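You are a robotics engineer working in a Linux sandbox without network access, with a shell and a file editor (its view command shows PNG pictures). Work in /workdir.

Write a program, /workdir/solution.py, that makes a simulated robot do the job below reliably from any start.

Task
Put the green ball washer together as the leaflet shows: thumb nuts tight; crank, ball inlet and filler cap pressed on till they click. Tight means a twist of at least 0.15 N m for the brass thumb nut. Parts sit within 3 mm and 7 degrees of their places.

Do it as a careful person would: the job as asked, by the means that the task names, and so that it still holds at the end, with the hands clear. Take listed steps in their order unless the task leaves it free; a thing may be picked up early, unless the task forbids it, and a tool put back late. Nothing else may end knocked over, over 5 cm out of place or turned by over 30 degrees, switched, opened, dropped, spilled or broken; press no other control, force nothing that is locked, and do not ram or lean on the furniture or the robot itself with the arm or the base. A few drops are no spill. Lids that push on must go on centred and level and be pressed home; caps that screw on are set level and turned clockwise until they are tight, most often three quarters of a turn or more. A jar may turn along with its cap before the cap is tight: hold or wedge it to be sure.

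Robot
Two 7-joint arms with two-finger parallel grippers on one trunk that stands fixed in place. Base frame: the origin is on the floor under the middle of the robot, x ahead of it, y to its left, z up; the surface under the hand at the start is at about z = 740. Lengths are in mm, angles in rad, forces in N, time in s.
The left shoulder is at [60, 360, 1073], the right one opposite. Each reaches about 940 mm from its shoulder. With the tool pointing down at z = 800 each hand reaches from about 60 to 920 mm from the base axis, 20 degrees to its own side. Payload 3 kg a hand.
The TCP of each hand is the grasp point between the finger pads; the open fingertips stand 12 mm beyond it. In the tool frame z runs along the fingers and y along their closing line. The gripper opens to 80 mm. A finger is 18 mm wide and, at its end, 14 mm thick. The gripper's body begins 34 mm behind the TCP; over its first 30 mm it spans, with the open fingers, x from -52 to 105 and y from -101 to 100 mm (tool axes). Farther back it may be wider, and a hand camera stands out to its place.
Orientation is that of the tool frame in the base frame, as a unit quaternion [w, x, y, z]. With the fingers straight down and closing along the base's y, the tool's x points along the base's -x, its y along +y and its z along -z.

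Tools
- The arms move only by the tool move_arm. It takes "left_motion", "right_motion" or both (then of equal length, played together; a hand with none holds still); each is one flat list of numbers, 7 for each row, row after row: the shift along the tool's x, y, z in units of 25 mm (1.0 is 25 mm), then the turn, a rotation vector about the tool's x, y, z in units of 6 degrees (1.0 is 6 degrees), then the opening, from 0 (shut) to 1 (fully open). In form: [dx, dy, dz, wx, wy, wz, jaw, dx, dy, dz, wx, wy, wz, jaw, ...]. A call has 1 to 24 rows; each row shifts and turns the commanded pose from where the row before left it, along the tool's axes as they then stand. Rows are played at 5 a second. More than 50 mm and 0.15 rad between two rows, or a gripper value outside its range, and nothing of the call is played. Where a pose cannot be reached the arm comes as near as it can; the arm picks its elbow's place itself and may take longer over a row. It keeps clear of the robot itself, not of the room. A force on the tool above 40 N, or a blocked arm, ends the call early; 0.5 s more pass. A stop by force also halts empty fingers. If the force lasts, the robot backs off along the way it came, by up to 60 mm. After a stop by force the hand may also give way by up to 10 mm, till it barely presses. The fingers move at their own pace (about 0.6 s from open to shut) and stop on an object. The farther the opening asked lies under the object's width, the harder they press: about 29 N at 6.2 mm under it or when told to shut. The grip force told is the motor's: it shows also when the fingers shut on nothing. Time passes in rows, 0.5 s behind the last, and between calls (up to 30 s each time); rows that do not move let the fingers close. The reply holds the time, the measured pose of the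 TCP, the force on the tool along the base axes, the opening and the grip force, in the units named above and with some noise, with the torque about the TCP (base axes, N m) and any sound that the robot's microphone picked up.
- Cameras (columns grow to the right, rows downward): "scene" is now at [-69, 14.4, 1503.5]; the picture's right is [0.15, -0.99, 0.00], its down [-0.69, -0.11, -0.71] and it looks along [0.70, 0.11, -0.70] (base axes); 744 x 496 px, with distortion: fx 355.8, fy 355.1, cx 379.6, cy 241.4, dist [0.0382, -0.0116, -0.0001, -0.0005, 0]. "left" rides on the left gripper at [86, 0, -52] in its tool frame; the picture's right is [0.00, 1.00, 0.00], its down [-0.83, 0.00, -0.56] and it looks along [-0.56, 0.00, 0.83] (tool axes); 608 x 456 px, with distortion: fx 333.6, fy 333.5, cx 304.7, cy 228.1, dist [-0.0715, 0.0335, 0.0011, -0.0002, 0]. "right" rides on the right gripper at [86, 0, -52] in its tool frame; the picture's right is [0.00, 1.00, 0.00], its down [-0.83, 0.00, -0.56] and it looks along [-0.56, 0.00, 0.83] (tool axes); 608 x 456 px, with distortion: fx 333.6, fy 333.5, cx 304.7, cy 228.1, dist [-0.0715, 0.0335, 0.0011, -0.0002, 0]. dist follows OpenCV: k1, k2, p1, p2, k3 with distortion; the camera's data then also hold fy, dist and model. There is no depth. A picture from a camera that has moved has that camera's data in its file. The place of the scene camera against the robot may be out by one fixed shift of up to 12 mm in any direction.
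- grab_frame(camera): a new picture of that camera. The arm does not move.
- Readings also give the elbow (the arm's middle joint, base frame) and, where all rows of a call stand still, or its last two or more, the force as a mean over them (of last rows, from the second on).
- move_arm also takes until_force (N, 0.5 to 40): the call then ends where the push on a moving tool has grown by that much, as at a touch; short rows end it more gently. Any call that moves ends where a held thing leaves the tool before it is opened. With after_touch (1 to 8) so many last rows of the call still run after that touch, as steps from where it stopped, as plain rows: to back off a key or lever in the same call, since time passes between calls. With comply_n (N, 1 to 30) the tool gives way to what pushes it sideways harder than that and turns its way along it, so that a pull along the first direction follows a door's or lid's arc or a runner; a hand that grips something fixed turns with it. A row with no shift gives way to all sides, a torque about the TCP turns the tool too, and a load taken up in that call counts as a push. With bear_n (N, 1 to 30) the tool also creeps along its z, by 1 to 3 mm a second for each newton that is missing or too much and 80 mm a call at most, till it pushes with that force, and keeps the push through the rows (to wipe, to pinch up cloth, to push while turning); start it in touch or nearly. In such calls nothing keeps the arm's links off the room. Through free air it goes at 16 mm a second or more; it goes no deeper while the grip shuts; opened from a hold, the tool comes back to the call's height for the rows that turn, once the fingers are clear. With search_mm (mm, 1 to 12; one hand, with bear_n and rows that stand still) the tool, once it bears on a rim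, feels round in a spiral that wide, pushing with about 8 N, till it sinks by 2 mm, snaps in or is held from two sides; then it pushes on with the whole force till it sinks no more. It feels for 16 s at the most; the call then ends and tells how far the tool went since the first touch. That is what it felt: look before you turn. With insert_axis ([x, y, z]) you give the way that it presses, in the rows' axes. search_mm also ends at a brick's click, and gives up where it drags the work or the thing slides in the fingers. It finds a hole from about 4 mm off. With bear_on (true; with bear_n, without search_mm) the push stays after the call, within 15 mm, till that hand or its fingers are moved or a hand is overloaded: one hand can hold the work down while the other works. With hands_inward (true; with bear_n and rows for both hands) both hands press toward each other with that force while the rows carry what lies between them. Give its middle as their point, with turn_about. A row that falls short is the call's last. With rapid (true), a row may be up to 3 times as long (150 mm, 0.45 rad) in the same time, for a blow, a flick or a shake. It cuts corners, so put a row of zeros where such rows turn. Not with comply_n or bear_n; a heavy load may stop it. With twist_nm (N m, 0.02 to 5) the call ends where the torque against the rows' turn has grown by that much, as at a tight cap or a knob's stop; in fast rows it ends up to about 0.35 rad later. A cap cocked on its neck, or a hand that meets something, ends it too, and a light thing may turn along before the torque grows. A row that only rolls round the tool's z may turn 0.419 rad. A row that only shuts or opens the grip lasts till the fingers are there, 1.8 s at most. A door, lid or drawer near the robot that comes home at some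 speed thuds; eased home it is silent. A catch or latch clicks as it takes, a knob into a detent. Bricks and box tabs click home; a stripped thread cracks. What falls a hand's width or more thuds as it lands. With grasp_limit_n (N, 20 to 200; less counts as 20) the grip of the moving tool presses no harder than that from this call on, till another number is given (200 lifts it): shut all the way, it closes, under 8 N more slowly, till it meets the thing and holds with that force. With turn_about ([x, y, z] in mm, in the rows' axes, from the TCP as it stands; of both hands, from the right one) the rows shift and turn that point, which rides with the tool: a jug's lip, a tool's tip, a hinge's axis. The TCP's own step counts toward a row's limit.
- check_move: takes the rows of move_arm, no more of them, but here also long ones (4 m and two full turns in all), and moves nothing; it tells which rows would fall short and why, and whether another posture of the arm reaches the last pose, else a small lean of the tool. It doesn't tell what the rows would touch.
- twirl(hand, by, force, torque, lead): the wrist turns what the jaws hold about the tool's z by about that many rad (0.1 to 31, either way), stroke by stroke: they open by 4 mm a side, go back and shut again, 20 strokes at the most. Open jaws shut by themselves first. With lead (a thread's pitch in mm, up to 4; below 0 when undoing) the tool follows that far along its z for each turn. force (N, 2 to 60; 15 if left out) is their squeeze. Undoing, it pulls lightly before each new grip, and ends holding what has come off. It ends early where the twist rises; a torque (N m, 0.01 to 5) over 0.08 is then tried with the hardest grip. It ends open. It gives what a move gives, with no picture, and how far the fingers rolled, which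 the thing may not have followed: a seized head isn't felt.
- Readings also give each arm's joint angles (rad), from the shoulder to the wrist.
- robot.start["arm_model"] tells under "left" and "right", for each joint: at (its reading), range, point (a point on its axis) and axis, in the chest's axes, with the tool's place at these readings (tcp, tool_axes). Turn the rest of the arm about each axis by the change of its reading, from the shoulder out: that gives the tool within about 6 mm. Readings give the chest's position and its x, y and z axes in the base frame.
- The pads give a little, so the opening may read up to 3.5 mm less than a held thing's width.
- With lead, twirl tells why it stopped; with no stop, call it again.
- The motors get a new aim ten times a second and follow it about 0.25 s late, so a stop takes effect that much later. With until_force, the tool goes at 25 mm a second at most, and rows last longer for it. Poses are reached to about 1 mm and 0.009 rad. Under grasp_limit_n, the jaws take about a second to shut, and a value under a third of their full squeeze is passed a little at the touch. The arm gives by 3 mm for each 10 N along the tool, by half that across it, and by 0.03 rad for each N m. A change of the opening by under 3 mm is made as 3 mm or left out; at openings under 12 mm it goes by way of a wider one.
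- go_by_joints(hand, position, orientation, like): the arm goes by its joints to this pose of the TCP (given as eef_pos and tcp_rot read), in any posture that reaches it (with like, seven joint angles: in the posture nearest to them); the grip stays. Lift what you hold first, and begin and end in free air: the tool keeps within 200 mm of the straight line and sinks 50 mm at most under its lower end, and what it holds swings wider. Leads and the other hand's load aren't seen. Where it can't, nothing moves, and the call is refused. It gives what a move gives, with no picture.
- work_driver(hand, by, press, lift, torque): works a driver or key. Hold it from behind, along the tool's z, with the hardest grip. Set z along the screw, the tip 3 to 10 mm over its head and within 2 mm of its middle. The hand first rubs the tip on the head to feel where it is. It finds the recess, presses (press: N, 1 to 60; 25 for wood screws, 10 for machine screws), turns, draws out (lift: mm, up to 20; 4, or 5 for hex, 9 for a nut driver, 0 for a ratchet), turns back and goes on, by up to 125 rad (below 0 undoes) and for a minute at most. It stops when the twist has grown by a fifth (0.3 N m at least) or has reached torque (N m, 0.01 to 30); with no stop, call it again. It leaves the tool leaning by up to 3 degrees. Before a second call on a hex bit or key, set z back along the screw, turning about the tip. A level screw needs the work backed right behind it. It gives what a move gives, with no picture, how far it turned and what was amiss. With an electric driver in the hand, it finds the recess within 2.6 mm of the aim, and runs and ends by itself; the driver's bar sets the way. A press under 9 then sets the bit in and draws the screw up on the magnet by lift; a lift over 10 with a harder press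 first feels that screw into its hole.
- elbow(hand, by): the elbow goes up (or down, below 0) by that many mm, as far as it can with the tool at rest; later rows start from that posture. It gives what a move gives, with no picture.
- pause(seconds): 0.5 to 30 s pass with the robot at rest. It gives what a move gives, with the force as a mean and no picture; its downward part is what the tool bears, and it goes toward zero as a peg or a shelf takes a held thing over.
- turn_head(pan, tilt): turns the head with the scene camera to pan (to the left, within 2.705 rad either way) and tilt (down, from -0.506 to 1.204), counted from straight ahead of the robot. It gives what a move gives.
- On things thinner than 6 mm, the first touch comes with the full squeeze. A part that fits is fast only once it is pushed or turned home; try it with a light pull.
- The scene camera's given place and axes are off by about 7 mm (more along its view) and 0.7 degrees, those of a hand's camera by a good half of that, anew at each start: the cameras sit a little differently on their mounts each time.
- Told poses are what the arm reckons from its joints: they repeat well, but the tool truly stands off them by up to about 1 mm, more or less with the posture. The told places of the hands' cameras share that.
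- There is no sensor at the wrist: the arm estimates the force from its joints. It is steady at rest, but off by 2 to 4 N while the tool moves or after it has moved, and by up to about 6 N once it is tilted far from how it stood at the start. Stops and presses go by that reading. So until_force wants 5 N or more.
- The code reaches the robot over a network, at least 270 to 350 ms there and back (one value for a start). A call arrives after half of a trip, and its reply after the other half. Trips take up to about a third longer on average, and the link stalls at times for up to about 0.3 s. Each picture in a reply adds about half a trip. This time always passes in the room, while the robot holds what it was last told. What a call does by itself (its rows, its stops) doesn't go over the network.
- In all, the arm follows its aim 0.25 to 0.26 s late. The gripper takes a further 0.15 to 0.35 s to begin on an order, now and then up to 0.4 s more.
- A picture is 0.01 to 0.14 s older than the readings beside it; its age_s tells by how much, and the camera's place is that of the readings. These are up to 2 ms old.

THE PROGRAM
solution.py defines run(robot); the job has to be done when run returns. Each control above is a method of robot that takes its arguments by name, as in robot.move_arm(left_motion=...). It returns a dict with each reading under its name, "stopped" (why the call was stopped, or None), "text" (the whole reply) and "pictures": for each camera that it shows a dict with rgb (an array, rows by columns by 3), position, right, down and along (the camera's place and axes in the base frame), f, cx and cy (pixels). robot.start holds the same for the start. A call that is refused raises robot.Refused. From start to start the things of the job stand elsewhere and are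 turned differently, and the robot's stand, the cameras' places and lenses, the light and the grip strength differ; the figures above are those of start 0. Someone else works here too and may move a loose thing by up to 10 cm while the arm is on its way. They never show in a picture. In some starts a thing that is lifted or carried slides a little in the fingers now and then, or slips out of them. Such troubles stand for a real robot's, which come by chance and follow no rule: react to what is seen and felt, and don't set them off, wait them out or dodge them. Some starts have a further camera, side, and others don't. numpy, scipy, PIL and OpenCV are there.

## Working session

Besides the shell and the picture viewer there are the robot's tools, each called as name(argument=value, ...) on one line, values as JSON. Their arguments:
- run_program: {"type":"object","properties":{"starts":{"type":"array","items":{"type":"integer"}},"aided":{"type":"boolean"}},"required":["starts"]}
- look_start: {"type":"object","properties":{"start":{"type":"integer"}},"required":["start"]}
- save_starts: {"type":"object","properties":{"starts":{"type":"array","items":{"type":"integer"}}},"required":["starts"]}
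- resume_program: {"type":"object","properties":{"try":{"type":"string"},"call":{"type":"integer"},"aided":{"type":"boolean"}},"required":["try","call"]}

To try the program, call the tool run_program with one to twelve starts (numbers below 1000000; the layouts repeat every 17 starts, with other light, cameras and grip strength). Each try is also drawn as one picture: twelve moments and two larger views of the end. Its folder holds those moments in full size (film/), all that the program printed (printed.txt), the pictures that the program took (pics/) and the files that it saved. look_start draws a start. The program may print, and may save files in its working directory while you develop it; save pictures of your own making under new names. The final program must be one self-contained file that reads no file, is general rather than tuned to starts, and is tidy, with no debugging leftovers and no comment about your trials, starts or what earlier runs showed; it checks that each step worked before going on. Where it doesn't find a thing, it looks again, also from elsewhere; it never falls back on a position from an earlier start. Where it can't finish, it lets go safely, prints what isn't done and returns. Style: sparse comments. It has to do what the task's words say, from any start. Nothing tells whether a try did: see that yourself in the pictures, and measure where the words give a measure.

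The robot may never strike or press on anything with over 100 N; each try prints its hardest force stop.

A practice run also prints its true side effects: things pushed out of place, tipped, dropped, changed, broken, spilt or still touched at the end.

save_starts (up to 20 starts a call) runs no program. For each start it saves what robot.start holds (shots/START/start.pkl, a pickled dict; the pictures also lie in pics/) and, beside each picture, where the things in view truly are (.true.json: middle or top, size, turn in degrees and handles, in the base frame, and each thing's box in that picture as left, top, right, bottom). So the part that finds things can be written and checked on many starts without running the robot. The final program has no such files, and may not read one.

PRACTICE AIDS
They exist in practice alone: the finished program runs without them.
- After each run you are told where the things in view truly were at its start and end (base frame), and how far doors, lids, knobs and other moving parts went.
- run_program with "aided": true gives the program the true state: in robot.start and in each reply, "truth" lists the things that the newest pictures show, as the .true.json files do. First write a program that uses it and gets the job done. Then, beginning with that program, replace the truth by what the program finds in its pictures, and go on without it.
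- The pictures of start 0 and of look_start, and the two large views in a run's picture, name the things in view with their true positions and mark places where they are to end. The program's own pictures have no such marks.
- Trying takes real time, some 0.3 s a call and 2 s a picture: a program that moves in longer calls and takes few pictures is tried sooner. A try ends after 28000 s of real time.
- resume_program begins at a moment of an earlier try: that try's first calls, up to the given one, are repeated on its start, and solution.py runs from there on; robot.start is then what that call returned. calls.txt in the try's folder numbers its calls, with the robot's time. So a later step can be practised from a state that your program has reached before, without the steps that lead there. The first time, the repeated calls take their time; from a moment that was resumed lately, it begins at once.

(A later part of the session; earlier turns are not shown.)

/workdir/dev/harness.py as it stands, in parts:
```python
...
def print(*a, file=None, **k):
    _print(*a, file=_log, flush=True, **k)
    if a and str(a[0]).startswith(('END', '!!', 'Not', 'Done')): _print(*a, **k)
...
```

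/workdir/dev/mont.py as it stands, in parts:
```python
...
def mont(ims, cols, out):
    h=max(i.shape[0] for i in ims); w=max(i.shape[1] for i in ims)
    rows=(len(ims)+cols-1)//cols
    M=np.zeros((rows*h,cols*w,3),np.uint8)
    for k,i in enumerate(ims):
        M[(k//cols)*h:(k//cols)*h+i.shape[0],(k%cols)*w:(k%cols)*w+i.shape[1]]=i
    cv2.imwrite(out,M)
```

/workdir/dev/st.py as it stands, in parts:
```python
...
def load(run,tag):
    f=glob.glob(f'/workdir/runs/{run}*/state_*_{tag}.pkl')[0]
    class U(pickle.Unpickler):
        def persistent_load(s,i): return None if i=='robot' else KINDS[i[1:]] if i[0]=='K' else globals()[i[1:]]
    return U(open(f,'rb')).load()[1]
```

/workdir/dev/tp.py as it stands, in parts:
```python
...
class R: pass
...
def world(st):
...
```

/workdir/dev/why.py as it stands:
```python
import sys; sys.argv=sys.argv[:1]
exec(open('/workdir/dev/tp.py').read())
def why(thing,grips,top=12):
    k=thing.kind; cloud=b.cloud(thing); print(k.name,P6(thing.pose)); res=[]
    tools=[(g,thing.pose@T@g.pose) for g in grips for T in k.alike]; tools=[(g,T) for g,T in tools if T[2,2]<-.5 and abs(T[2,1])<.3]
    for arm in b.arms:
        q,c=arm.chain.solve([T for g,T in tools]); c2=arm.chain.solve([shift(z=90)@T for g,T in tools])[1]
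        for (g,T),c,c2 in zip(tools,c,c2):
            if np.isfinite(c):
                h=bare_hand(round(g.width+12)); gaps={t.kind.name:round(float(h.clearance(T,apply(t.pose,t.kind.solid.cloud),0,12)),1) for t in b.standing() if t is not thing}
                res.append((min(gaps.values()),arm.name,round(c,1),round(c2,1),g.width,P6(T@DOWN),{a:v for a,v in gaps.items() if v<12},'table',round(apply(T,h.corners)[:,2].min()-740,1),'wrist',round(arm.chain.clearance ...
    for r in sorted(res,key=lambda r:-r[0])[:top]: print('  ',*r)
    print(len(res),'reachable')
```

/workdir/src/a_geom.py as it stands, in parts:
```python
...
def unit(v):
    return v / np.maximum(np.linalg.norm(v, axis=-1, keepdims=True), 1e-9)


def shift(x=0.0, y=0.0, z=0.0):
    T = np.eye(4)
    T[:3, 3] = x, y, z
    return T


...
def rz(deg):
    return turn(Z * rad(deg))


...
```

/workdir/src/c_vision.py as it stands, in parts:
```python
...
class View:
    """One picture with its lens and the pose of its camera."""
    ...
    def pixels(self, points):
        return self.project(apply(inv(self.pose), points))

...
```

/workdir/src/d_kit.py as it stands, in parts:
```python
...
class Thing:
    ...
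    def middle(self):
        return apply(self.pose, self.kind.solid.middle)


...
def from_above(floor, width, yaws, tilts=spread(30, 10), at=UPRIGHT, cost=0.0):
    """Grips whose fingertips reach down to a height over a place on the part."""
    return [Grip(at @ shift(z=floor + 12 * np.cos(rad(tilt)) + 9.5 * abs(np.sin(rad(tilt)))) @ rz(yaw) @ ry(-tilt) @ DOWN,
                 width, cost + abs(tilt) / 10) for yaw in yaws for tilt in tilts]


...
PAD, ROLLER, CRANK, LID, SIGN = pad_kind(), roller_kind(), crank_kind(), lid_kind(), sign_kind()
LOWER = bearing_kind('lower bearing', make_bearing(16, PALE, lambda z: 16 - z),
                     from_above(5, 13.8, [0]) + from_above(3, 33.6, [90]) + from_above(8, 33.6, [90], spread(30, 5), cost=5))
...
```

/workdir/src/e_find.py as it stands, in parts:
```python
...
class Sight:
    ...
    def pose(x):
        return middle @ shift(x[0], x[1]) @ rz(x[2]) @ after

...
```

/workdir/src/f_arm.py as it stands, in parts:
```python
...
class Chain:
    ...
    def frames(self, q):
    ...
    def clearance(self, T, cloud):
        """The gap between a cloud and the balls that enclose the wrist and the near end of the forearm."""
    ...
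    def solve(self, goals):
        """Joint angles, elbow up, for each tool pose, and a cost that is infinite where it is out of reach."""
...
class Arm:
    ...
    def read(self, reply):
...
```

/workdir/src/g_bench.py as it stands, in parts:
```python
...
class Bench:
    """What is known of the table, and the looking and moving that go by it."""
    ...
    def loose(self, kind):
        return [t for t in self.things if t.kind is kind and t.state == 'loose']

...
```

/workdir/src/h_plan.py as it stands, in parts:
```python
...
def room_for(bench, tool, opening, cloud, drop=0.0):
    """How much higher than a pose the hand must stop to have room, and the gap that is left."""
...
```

View /workdir/v/a.png

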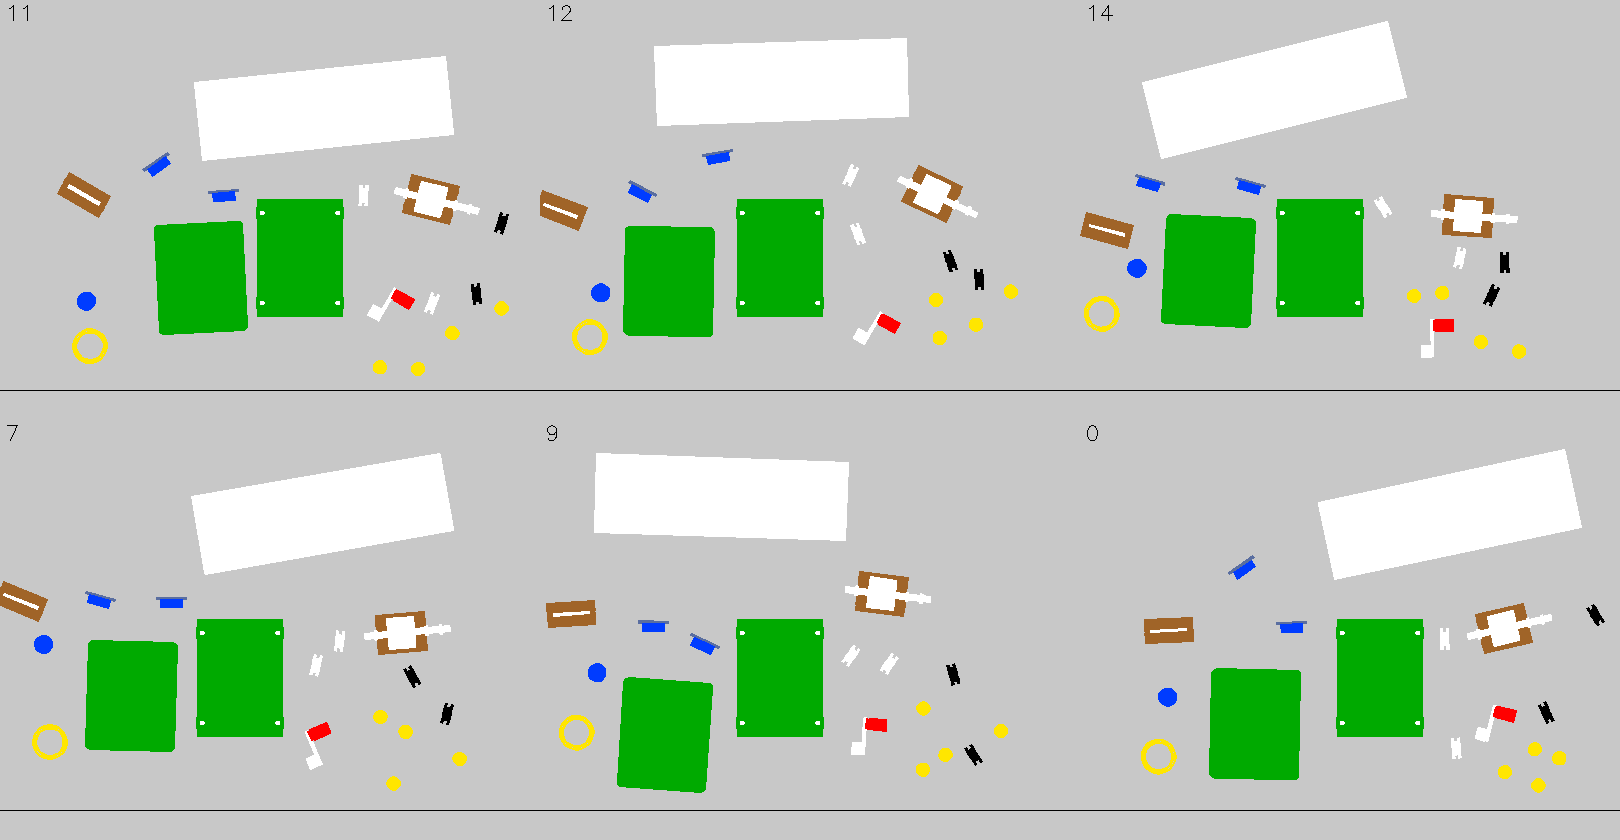

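```bash
cd /workdir; export OMP_NUM_THREADS=1 OPENBLAS_NUM_THREADS=1; cat > /tmp/m2.py <<'EOF'
exec(open('/workdir/dev/why.py').read())
for st in (11,12,14):
    j=world(st); b=j.bench
    for t in b.loose(PAD): b.things.remove(t)
    th=max(b.loose(LOWER),key=lambda t:t.middle[0])
    b.things=[t for t in b.things if t.kind is not LOWER or t is th]
    why(th,[*LOWER.grips,*LOWER.spare,*[g for g in LOWER.skewed if g.up[2]>.9]],10)
EOF
python3 /tmp/m2.py
```

```text
lower bearing [824 -56 740|0 0 -3]
   1.9 right 14.8 7.0 33.6 [824 -56 763|20 19 -91] {'leaflet': 10.4, 'roller': 1.9} table 8.0 wrist 82
   1.4 right 7.4 9.6 36.02681058572748 [824 -56 759|30 22 -105] {'tub': 10.6, 'roller': 1.4} table 4.0 wrist 61
   0.0 left 14.8 4.0 13.8 [822 -56 756|-50 1 170] {'tub': 0.0, 'roller': 0.0} table 1.2 wrist -22
   0.0 left 13.6 2.8 13.8 [822 -56 756|-1 -33 -3] {'tub': 0.0, 'roller': 0.0} table 1.2 wrist -22
   0.0 left 10.4 3.3 13.8 [821 -56 756|-63 2 165] {'tub': 0.0, 'roller': 0.0} table 1.2 wrist -32
   0.0 left 9.7 2.6 13.8 [821 -56 756|-1 -42 -3] {'tub': 0.0, 'roller': 0.0} table -13.8 wrist -32
   0.0 left 10.4 3.6 13.8 [821 -56 756|-72 2 162] {'tub': 0.0, 'roller': 0.8} table 1.2 wrist -46
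   0.0 left 10.2 3.4 13.8 [821 -56 756|-1 -48 -3] {'tub': 0.0, 'roller': 0.8} table -25.4 wrist -46
   0.0 left 11.5 4.2 13.8 [821 -56 756|-85 2 156] {'tub': 0.0, 'roller': 3.1} table -4.8 wrist -59
   0.0 left 14.9 13.4 13.8 [821 -56 756|-1 -57 -3] {'tub': 0.0, 'roller': 3.1} table -42.8 wrist -59
139 reachable
lower bearing [857 32 740|0 0 -25]
   0.0 left 7.6 6.0 13.8 [857 32 760|-40 9 150] {'tub': 0.0} table 5.0 wrist -5
   0.0 left 5.1 0.2 13.8 [857 32 760|-7 -30 -24] {'tub': 0.0} table 5.0 wrist -5
   0.0 left 7.1 6.8 13.8 [855 33 756|-44 10 149] {'tub': 0.0} table 1.2 wrist -18
   0.0 left 4.5 0.2 13.8 [855 33 756|-7 -32 -24] {'tub': 0.0} table 1.2 wrist -18
   0.0 left 14.3 12.2 13.8 [855 33 756|-56 12 146] {'tub': 0.0} table 1.2 wrist -45
   0.0 left 5.1 0.6 13.8 [855 33 756|-9 -41 -24] {'tub': 0.0} table -13.8 wrist -45
   0.0 left 8.3 1.8 13.8 [854 33 756|-10 -47 -24] {'tub': 0.0} table -25.4 wrist -48
   0.0 left 11.8 11.0 13.8 [854 33 756|-75 17 138] {'tub': 0.0} table -4.8 wrist -57
   0.0 left 9.6 8.8 13.8 [854 33 756|-12 -56 -23] {'tub': 0.0} table -42.8 wrist -57
   0.0 left 9.6 8.8 13.8 [854 33 756|-12 -56 -23] {'tub': 0.0} table -42.8 wrist -57
41 reachable
lower bearing [805 45 740|0 0 32]
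   7.7 right 8.5 11.2 28.751150572225253 [805 45 759|43 26 -112] {'tub': 8.6, 'roller': 7.7} table 4.0 wrist 11
   3.6 right 5.5 2.0 28.751150572225253 [805 45 759|17 -29 60] {'tub': 6.4, 'roller': 4.7, 'cradle': 3.6} table 4.0 wrist 55
   3.4 right 6.1 3.7 28.751150572225253 [805 45 759|51 31 -109] {'tub': 9.0, 'roller': 3.4} table 4.0 wrist -14
   2.1 right 15.1 14.0 33.51686142824235 [805 45 759|29 23 -100] {'tub': 2.1, 'roller': 6.6} table 4.0 wrist 48
   0.0 left 2.7 2.7 13.8 [805 45 760|38 11 -144] {'tub': 0.0} table 5.0 wrist 16
   0.0 left 3.1 2.3 13.8 [805 45 760|26 7 -146] {'tub': 0.0} table 5.0 wrist 31
   0.0 left 10.4 4.7 13.8 [805 45 758|13 4 -148] {'tub': 0.0} table 5.0 wrist 43
   0.0 left 9.7 4.0 13.8 [805 45 758|3 -10 32] {'tub': 0.0} table 5.0 wrist 43
   0.0 left 2.6 1.8 13.8 [805 45 760|6 -19 32] {'tub': 0.0} table 5.0 wrist 31
   0.0 left 2.6 2.4 13.8 [805 45 760|8 -29 31] {'tub': 0.0} table 5.0 wrist 16
171 reachable
```

```bash
cd /workdir; ls runs/031_start120 runs/031_start120/film; python3 -c "
import pickle,numpy as np
s=pickle.load(open('shots/0/start.pkl','rb'))
for k,v in s['arm_model']['left'].items(): print(k,np.round(v,2).tolist())
"; for i in $(seq 0 16); do ls shots/$i/pics | grep -c side; done | tr '\n' ' '
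```

```text
runs/031_start120:
calls.txt
film
film.png
fits.pkl
log.txt
pics
printed.txt
solution.py
state_0040_survey.pkl
state_0059_s0.pkl
state_0087_s1.pkl
state_0108_s2.pkl
state_0142_s3.pkl
state_0160_s4.pkl
state_0179_s5.pkl
state_0203_s6.pkl
state_0228_s7.pkl
state_0345_s8.pkl
state_0393_s9.pkl
state_0437_s10.pkl
state_0496_s11.pkl
state_0571_s12.pkl
state_0593_s13.pkl
state_0613_s14.pkl
state_0635_s15.pkl

runs/031_start120/film:
00_0s.png
01_37s.png
02_89s.png
03_135s.png
04_226s.png
05_320s.png
06_496s.png
07_703s.png
08_871s.png
09_1024s.png
10_1264s.png
11_1476s.png
at [0.08, -0.19, -0.04, 2.18, -0.01, 1.15, 0.04]
range [[-2.86, 2.86], [-1.73, 1.73], [-2.86, 2.86], [0.1, 3.04], [-2.86, 2.86], [-0.58, 3.12], [-3.65, 2.08]]
point [[60.0, 360.0, 0.0], [60.0, 360.0, 0.0], [1.1, 364.6, 310.4], [82.1, 361.7, 325.8], [465.8, 346.7, 243.4], [465.8, 346.7, 243.4], [553.7, 343.2, 136.4]]
axis [[0.0, 0.0, -1.0], [0.08, 1.0, 0.0], [0.19, -0.01, -0.98], [0.04, 1.0, -0.01], [-0.91, 0.04, 0.41], [0.04, 1.0, 0.0], [0.0, -0.0, 1.0]]
0 0 0 0 0 0 0 0 0 0 0 0 0 0 0 0 0 Traceback (most recent call last):
  File "<string>", line 4, in <module>
    for k,v in s['arm_model']['left'].items(): print(k,np.round(v,2).tolist())
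                                                       ~~~~~~~~^^^^^
    return _wrapfunc(a, 'round', decimals=decimals, out=out)
    return _wrapit(obj, method, *args, **kwds)
    result = getattr(arr, method)(*args, **kwds)
numpy._core._exceptions._UFuncOutputCastingError: Cannot cast ufunc 'multiply' output from dtype('float64') to dtype('bool') with casting rule 'same_kind'
```

View /workdir/start0/pics/000_scene.png

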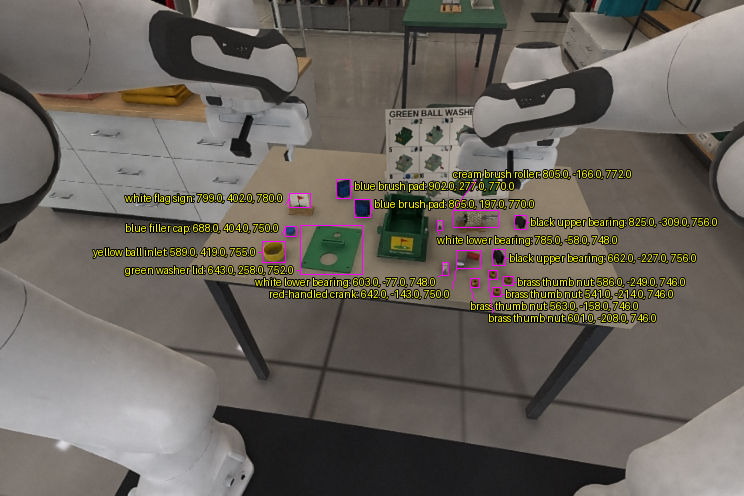

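```bash
cd /workdir; export OMP_NUM_THREADS=1 OPENBLAS_NUM_THREADS=1; cat > /tmp/m3.py <<'EOF'
exec(open('/workdir/dev/why.py').read())
ims=[]
for st in (0,3,5,8):
    r=R(); r.start=pickle.load(open(f'/workdir/shots/{st}/start.pkl','rb')); b=Bench(r)
    v=View(r.start['pictures']['scene']); k=1.3
    im=cv2.resize(v.rgb[...,::-1],None,fx=k,fy=k,interpolation=cv2.INTER_CUBIC)
    for arm in b.arms:
        Rm,t,pts,ax=arm.chain.frames(arm.joints[None]); pts,ax=pts[0],ax[0]
        kn,a6,a5=pts[5],ax[5],ax[4]; u=np.cross(a6,a5)
        print(st,arm.name,kn.round(),a6.round(2))
        for s,c in ((-130,(255,0,0)),(-90,(255,128,0)),(-50,(255,255,0)),(0,(0,255,0)),(50,(0,255,255)),(90,(0,128,255)),(130,(0,0,255))):
            ring=np.array([kn+s*a6+50*(np.cos(w)*a5+np.sin(w)*u) for w in np.linspace(0,6.283,40)])
            cv2.polylines(im,[(v.pixels(ring)*k*8).astype(np.int32)],False,c,1,cv2.LINE_AA,3)
    ims.append(im[:380])
mont(ims,2,'/workdir/v/a.png')
EOF
python3 /tmp/m3.py
```

```text
0 left [ 466.  346. 1316.] [0.04 1.   0.  ]
0 right [ 546. -191. 1239.] [-0.34  0.94  0.  ]
3 left [ 406.  253. 1269.] [0.25 0.97 0.  ]
3 right [ 558. -241. 1259.] [-0.24  0.97 -0.  ]
5 left [ 446.  340. 1265.] [0.05 1.   0.  ]
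5 right [ 505. -166. 1277.] [-0.4   0.91  0.  ]
8 left [ 448.  264. 1236.] [0.22 0.97 0.  ]
8 right [ 430. -189. 1215.] [-0.41  0.91  0.  ]
```

View /workdir/v/a.png

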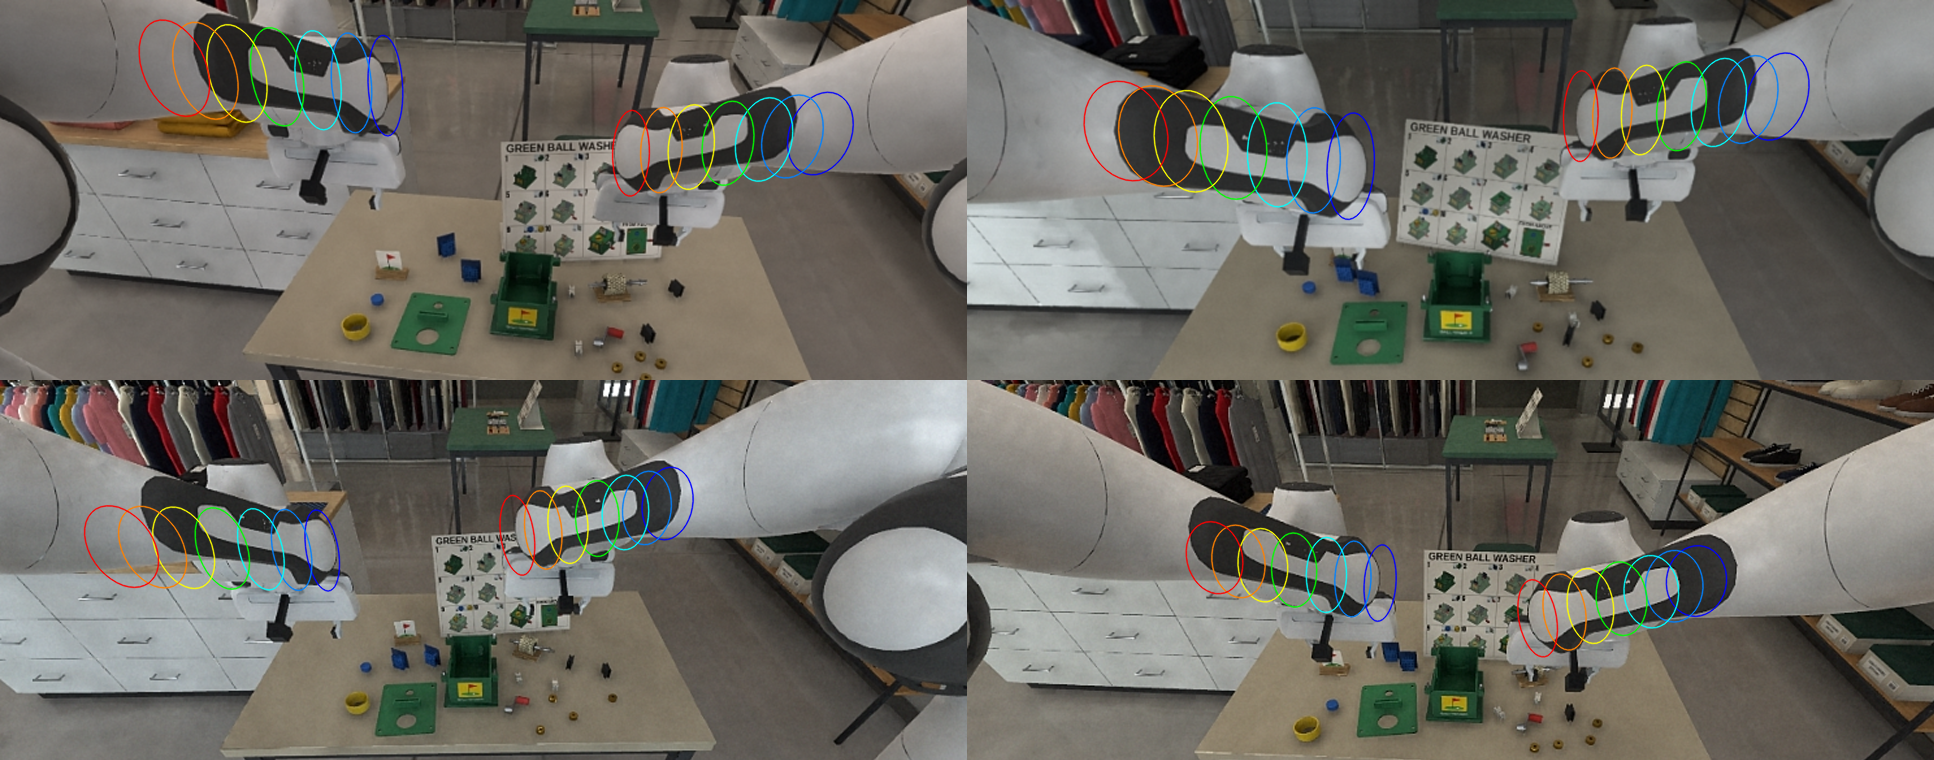

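```bash
cd /workdir; export OMP_NUM_THREADS=1 OPENBLAS_NUM_THREADS=1; cp -r src src_bak6; grep -n "chain.clearance\|WRIST_" src/* dev/*.py | cut -c1-170; cat > /tmp/m4.py <<'EOF'
exec(open('/workdir/dev/why.py').read())
def wrist(arm,q,cloud):
    _,tcp,points,axes=(a[0] for a in arm.chain.frames(q[None]))
    knuckle,forearm,inner=points[5],axes[4],-arm.side*axes[5]
    neck=tcp+207*axes[6]*np.sign(axes[6]@(points[6]-tcp))
    back=unit(neck-tcp)
    segs=[(neck-50*back,neck+40*back),(neck,knuckle),(knuckle-8*inner,knuckle+85*inner),(knuckle+85*inner,knuckle+170*forearm+20*inner),(knuckle+100*forearm,knuckle+260*forearm)]
    c=np.concatenate([np.linspace(a,b,5) for a,b in segs])
    return cdist(cloud[cloud[:,2]>c[:,2].min()-90],c).min(initial=np.inf)-52
for st in (11,12,14):
    j=world(st); b=j.bench
    for t in b.loose(PAD): b.things.remove(t)
    th=max(b.loose(LOWER),key=lambda t:t.middle[0])
    b.things=[t for t in b.things if t.kind is not LOWER or t is th]
    cloud=b.cloud(th); cloud=cloud[np.linalg.norm(cloud[:,:2]-th.middle[:2],axis=1)<350]
    opts=[]
    for yaw in range(0,360,6):
        c=LOWER.solid.corners@rz(yaw)[:3,:3]; w=np.ptp(c[:,1])
        for g in from_above(4,w,[yaw],np.arange(-56,57,4)): opts.append((w,yaw,th.pose@g.pose))
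    res=[]
    for arm in b.arms:
        q,c=arm.chain.solve([o[2] for o in opts]); c2=arm.chain.solve([shift(z=90)@o[2] for o in opts])[1]
        for (w,yaw,T),qq,cc,cc2 in zip(opts,q,c,c2):
            if np.isfinite(cc+cc2):
                gap=room_for(b,T,w+12,cloud)[1]
                if gap>2: res.append((round(gap,1),round(wrist(arm,qq,cloud)),round(arm.chain.clearance(T,cloud)),arm.name,round(max(cc,cc2),1),'w',round(w),'yaw',yaw,'tilt',round(np.degrees(np.arccos(-T[2,2])))))
    print(st,len(res))
    for r in sorted(res,key=lambda r:-min(2*r[0],r[1]))[:12]: print('   ',*r)
EOF
python3 /tmp/m4.py; PULL=45 python3 /tmp/m4.py
```

```text
src/f_arm.py:3:WRIST_BACK, WRIST_ASIDE, WRIST_BALL = 207.0, 88.0, 62.0
src/f_arm.py:36:        along, neck = T[:3, 2], apply(T, -WRIST_BACK * Z)
src/f_arm.py:39:        knuckle, across = neck + WRIST_ASIDE * inward, np.cross(along, inward)
src/f_arm.py:43:        high = cloud[cloud[:, 2] > np.min(centres, 0)[2] - WRIST_BALL - 30]
src/f_arm.py:44:        return cdist(high, centres).min(initial=np.inf) - WRIST_BALL
src/g_bench.py:69:                if all(min(hand.clearance(T, cloud, self.level + CLEAR - 24), arm.chain.clearance(T, cloud) + 8) > 18 for T in poses):
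src/g_bench.py:105:            if cost < 8 and min(hand.clearance(pose, cloud, self.level + CLEAR - 24), arm.chain.clearance(pose, cloud)) > 20:
src/h_plan.py:50:                if gap > 2 and cost < known and min(arm.chain.clearance(shift(z=up) @ way.tool, cloud) for up in (rise, 90)) > 12:
src/h_plan.py:129:               and bare_hand(30).clearance(poses[k + step], cloud, bench.level) > 1.5 and arm.chain.clearance(poses[k + step], cloud) > 12):
dev/q6.py:12:                res.append((min(gaps.values()),arm.name,round(c,1),round(c2,1),g.width,P6(T@DOWN),{a:v for a,v in gaps.items() if v<12},'table',round(apply(T
dev/q7.py:9:    print(st, arm.chain.solve([back,shift(z=90)@back])[1].round(1), room_for(b,back,0,b.cloud()), round(arm.chain.clearance(back,b.cloud())), round(bare_hand(
dev/why.py:11:                res.append((min(gaps.values()),arm.name,round(c,1),round(c2,1),g.width,P6(T@DOWN),{a:v for a,v in gaps.items() if v<12},'table',round(apply(
11 7
    2.8 -14 60 right 2.5 w 36 yaw 66 tilt 32
    5.3 -14 60 right 15.1 w 36 yaw 246 tilt 32
    2.4 -17 58 right 10.5 w 36 yaw 246 tilt 36
    2.8 -18 59 right 2.2 w 36 yaw 66 tilt 28
    3.0 -22 62 right 11.3 w 36 yaw 252 tilt 32
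    5.2 -25 69 right 15.2 w 36 yaw 252 tilt 28
    3.1 -46 69 right 13.7 w 35 yaw 264 tilt 20
12 0
14 12
    3.2 7 49 right 15.7 w 33 yaw 222 tilt 32
    2.7 23 41 right 15.6 w 34 yaw 228 tilt 36
    2.5 1 48 right 15.2 w 31 yaw 216 tilt 36
    3.6 -8 55 right 5.5 w 29 yaw 30 tilt 32
    2.8 -10 56 right 7.6 w 29 yaw 30 tilt 28
    7.7 -16 18 right 14.0 w 29 yaw 210 tilt 40
    5.8 -17 -8 right 6.0 w 29 yaw 210 tilt 48
    7.7 -18 5 right 8.4 w 29 yaw 210 tilt 44
    3.1 -26 31 right 4.6 w 26 yaw 24 tilt 36
    3.9 -32 16 right 18.1 w 26 yaw 204 tilt 40
    4.8 -36 2 right 11.7 w 26 yaw 204 tilt 44
    3.9 -38 -12 right 6.0 w 26 yaw 204 tilt 48
11 3
    3.0 -22 62 right 11.3 w 36 yaw 252 tilt 32
    4.2 -29 34 right 14.2 w 24 yaw 162 tilt 12
    3.1 -46 70 right 13.7 w 35 yaw 264 tilt 20
12 34
    11.5 19 4 left 15.7 w 20 yaw 192 tilt 24
    12.0 18 2 left 18.2 w 20 yaw 168 tilt 24
    12.0 18 2 left 14.8 w 17 yaw 186 tilt 24
    12.0 17 1 left 15.9 w 17 yaw 174 tilt 24
    12.0 17 1 left 14.9 w 14 yaw 180 tilt 24
    8.3 20 6 left 17.7 w 24 yaw 198 tilt 24
    10.1 15 -34 left 18.0 w 31 yaw 144 tilt 36
    8.2 13 0 left 9.1 w 24 yaw 18 tilt 28
    8.2 13 0 left 10.8 w 24 yaw 198 tilt 28
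    5.5 16 4 left 11.2 w 26 yaw 24 tilt 28
    5.5 16 4 left 12.7 w 26 yaw 204 tilt 28
    12.0 10 -5 left 9.0 w 17 yaw 186 tilt 28
14 18
    10.3 29 33 left 16.0 w 31 yaw 144 tilt 4
    10.3 29 33 left 14.1 w 31 yaw 324 tilt 4
    8.4 29 32 left 13.5 w 33 yaw 318 tilt 4
    7.6 22 29 left 4.4 w 33 yaw 318 tilt 8
    7.3 29 32 left 15.6 w 33 yaw 138 tilt 4
    7.0 30 33 left 16.6 w 29 yaw 150 tilt 4
    7.0 30 33 left 14.9 w 29 yaw 330 tilt 4
    6.4 22 29 left 6.5 w 33 yaw 138 tilt 8
    6.1 21 49 right 15.7 w 33 yaw 222 tilt 32
    4.7 23 29 left 6.8 w 31 yaw 144 tilt 8
    4.7 23 29 left 4.9 w 31 yaw 324 tilt 8
    4.4 26 30 left 14.2 w 36 yaw 246 tilt 8
```

```bash
cd /workdir; export OMP_NUM_THREADS=1 OPENBLAS_NUM_THREADS=1; sed -n '1,9p' /tmp/m4.py > /tmp/m5.py; cat >> /tmp/m5.py <<'EOF'
j=world(11); b=j.bench; th=max(b.loose(LOWER),key=lambda t:t.middle[0]); arm=b.arms[1]
for yaw,tilt in ((66,32),(66,-32),(264,20),(264,-20)):
    T=th.pose@from_above(4,30,[yaw],[tilt])[0].pose; q,c=arm.chain.solve([T]); 
    if np.isfinite(c[0]):
        _,tcp,points,axes=(a[0] for a in arm.chain.frames(q))
        print(q[0],c,'tool z',T[:3,2],'\n',points[3:].round(),axes[3:].round(2), wrist(arm,q[0],b.cloud(th)))
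EOF
python3 /tmp/m5.py
```

```text
[ 0.35  1.2   0.    1.07  0.74  0.56 -1.33] [2.55] tool z [ 0.24  0.47 -0.85] 
 [[ 365. -249. 1110.]
 [ 690. -131.  924.]
 [ 690. -131.  924.]
 [ 800. -103.  844.]] [[-0.34  0.94 -0.  ]
 [ 0.72  0.26 -0.65]
 [ 0.16  0.84  0.51]
 [ 0.24  0.47 -0.85]] -13.980719966101908
[0.33 1.37 0.   0.7  0.38 0.94 1.85] [13.33] tool z [ 0.05  0.34 -0.94] 
 [[ 369. -255. 1056.]
 [ 726. -135.  945.]
 [ 726. -135.  945.]
 [ 819.  -90.  853.]] [[-0.32  0.95 -0.  ]
 [ 0.83  0.28 -0.48]
 [-0.13  0.94  0.33]
 [ 0.05  0.34 -0.94]] -45.5504856241605
```

```bash
cd /workdir; export OMP_NUM_THREADS=1 OPENBLAS_NUM_THREADS=1; sed -i 's/points\[5\],axes\[4\],/points[5],arm.side*axes[4],/' /tmp/m4.py; sed -i 's/\[:12\]/[:7]/' /tmp/m4.py; python3 /tmp/m4.py; PULL=45 python3 /tmp/m4.py; PULL=100 python3 /tmp/m4.py
```

```text
11 7
    5.3 68 60 right 15.1 w 36 yaw 246 tilt 32
    5.2 65 69 right 15.2 w 36 yaw 252 tilt 28
    3.1 56 69 right 13.7 w 35 yaw 264 tilt 20
    3.0 71 62 right 11.3 w 36 yaw 252 tilt 32
    2.8 62 59 right 2.2 w 36 yaw 66 tilt 28
    2.8 68 60 right 2.5 w 36 yaw 66 tilt 32
    2.4 44 58 right 10.5 w 36 yaw 246 tilt 36
12 0
14 12
    7.7 33 5 right 8.4 w 29 yaw 210 tilt 44
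    7.7 40 18 right 14.0 w 29 yaw 210 tilt 40
    5.8 25 -8 right 6.0 w 29 yaw 210 tilt 48
    4.8 38 2 right 11.7 w 26 yaw 204 tilt 44
    3.9 31 -12 right 6.0 w 26 yaw 204 tilt 48
    3.9 45 16 right 18.1 w 26 yaw 204 tilt 40
    3.6 61 55 right 5.5 w 29 yaw 30 tilt 32
11 3
    4.2 23 34 right 14.2 w 24 yaw 162 tilt 12
    3.1 72 70 right 13.7 w 35 yaw 264 tilt 20
    3.0 78 62 right 11.3 w 36 yaw 252 tilt 32
12 34
    11.5 19 4 left 15.7 w 20 yaw 192 tilt 24
    12.0 18 2 left 18.2 w 20 yaw 168 tilt 24
    12.0 18 2 left 14.8 w 17 yaw 186 tilt 24
    12.0 17 1 left 15.9 w 17 yaw 174 tilt 24
    12.0 17 1 left 14.9 w 14 yaw 180 tilt 24
    8.3 20 6 left 17.7 w 24 yaw 198 tilt 24
    10.1 15 -34 left 18.0 w 31 yaw 144 tilt 36
14 18
    10.3 29 33 left 16.0 w 31 yaw 144 tilt 4
    10.3 29 33 left 14.1 w 31 yaw 324 tilt 4
    8.4 29 32 left 13.5 w 33 yaw 318 tilt 4
    7.7 33 5 right 8.4 w 29 yaw 210 tilt 44
    7.6 22 29 left 4.4 w 33 yaw 318 tilt 8
    7.3 29 32 left 15.6 w 33 yaw 138 tilt 4
    7.0 30 33 left 16.6 w 29 yaw 150 tilt 4
11 101
    12.0 49 42 right 8.4 w 35 yaw 54 tilt 12
    12.0 52 45 right 10.2 w 36 yaw 60 tilt 12
    12.0 51 45 right 4.9 w 36 yaw 60 tilt 16
    12.0 26 15 right 14.3 w 29 yaw 150 tilt 16
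    12.0 25 14 right 10.8 w 26 yaw 156 tilt 16
    12.0 22 10 right 14.6 w 31 yaw 144 tilt 20
    12.0 22 9 right 10.1 w 29 yaw 150 tilt 20
12 110
    12.0 11 -38 left 18.0 w 33 yaw 138 tilt 40
    12.0 11 -31 left 18.0 w 31 yaw 144 tilt 36
    5.5 11 -31 left 14.2 w 31 yaw 324 tilt 36
    12.0 9 0 left 18.2 w 20 yaw 168 tilt 24
    12.0 9 0 left 15.6 w 20 yaw 348 tilt 24
    12.0 8 -20 left 13.0 w 29 yaw 330 tilt 32
    12.0 8 -7 left 13.9 w 26 yaw 336 tilt 28
14 190
    12.0 49 39 left 12.5 w 14 yaw 0 tilt 8
    12.0 36 26 left 17.6 w 36 yaw 108 tilt 12
    12.0 43 33 left 16.2 w 36 yaw 108 tilt 8
    12.0 50 40 left 16.4 w 36 yaw 108 tilt 4
    12.0 24 11 left 15.5 w 36 yaw 114 tilt 20
    12.0 29 19 left 13.6 w 36 yaw 114 tilt 16
    12.0 35 25 left 12.3 w 36 yaw 114 tilt 12
```

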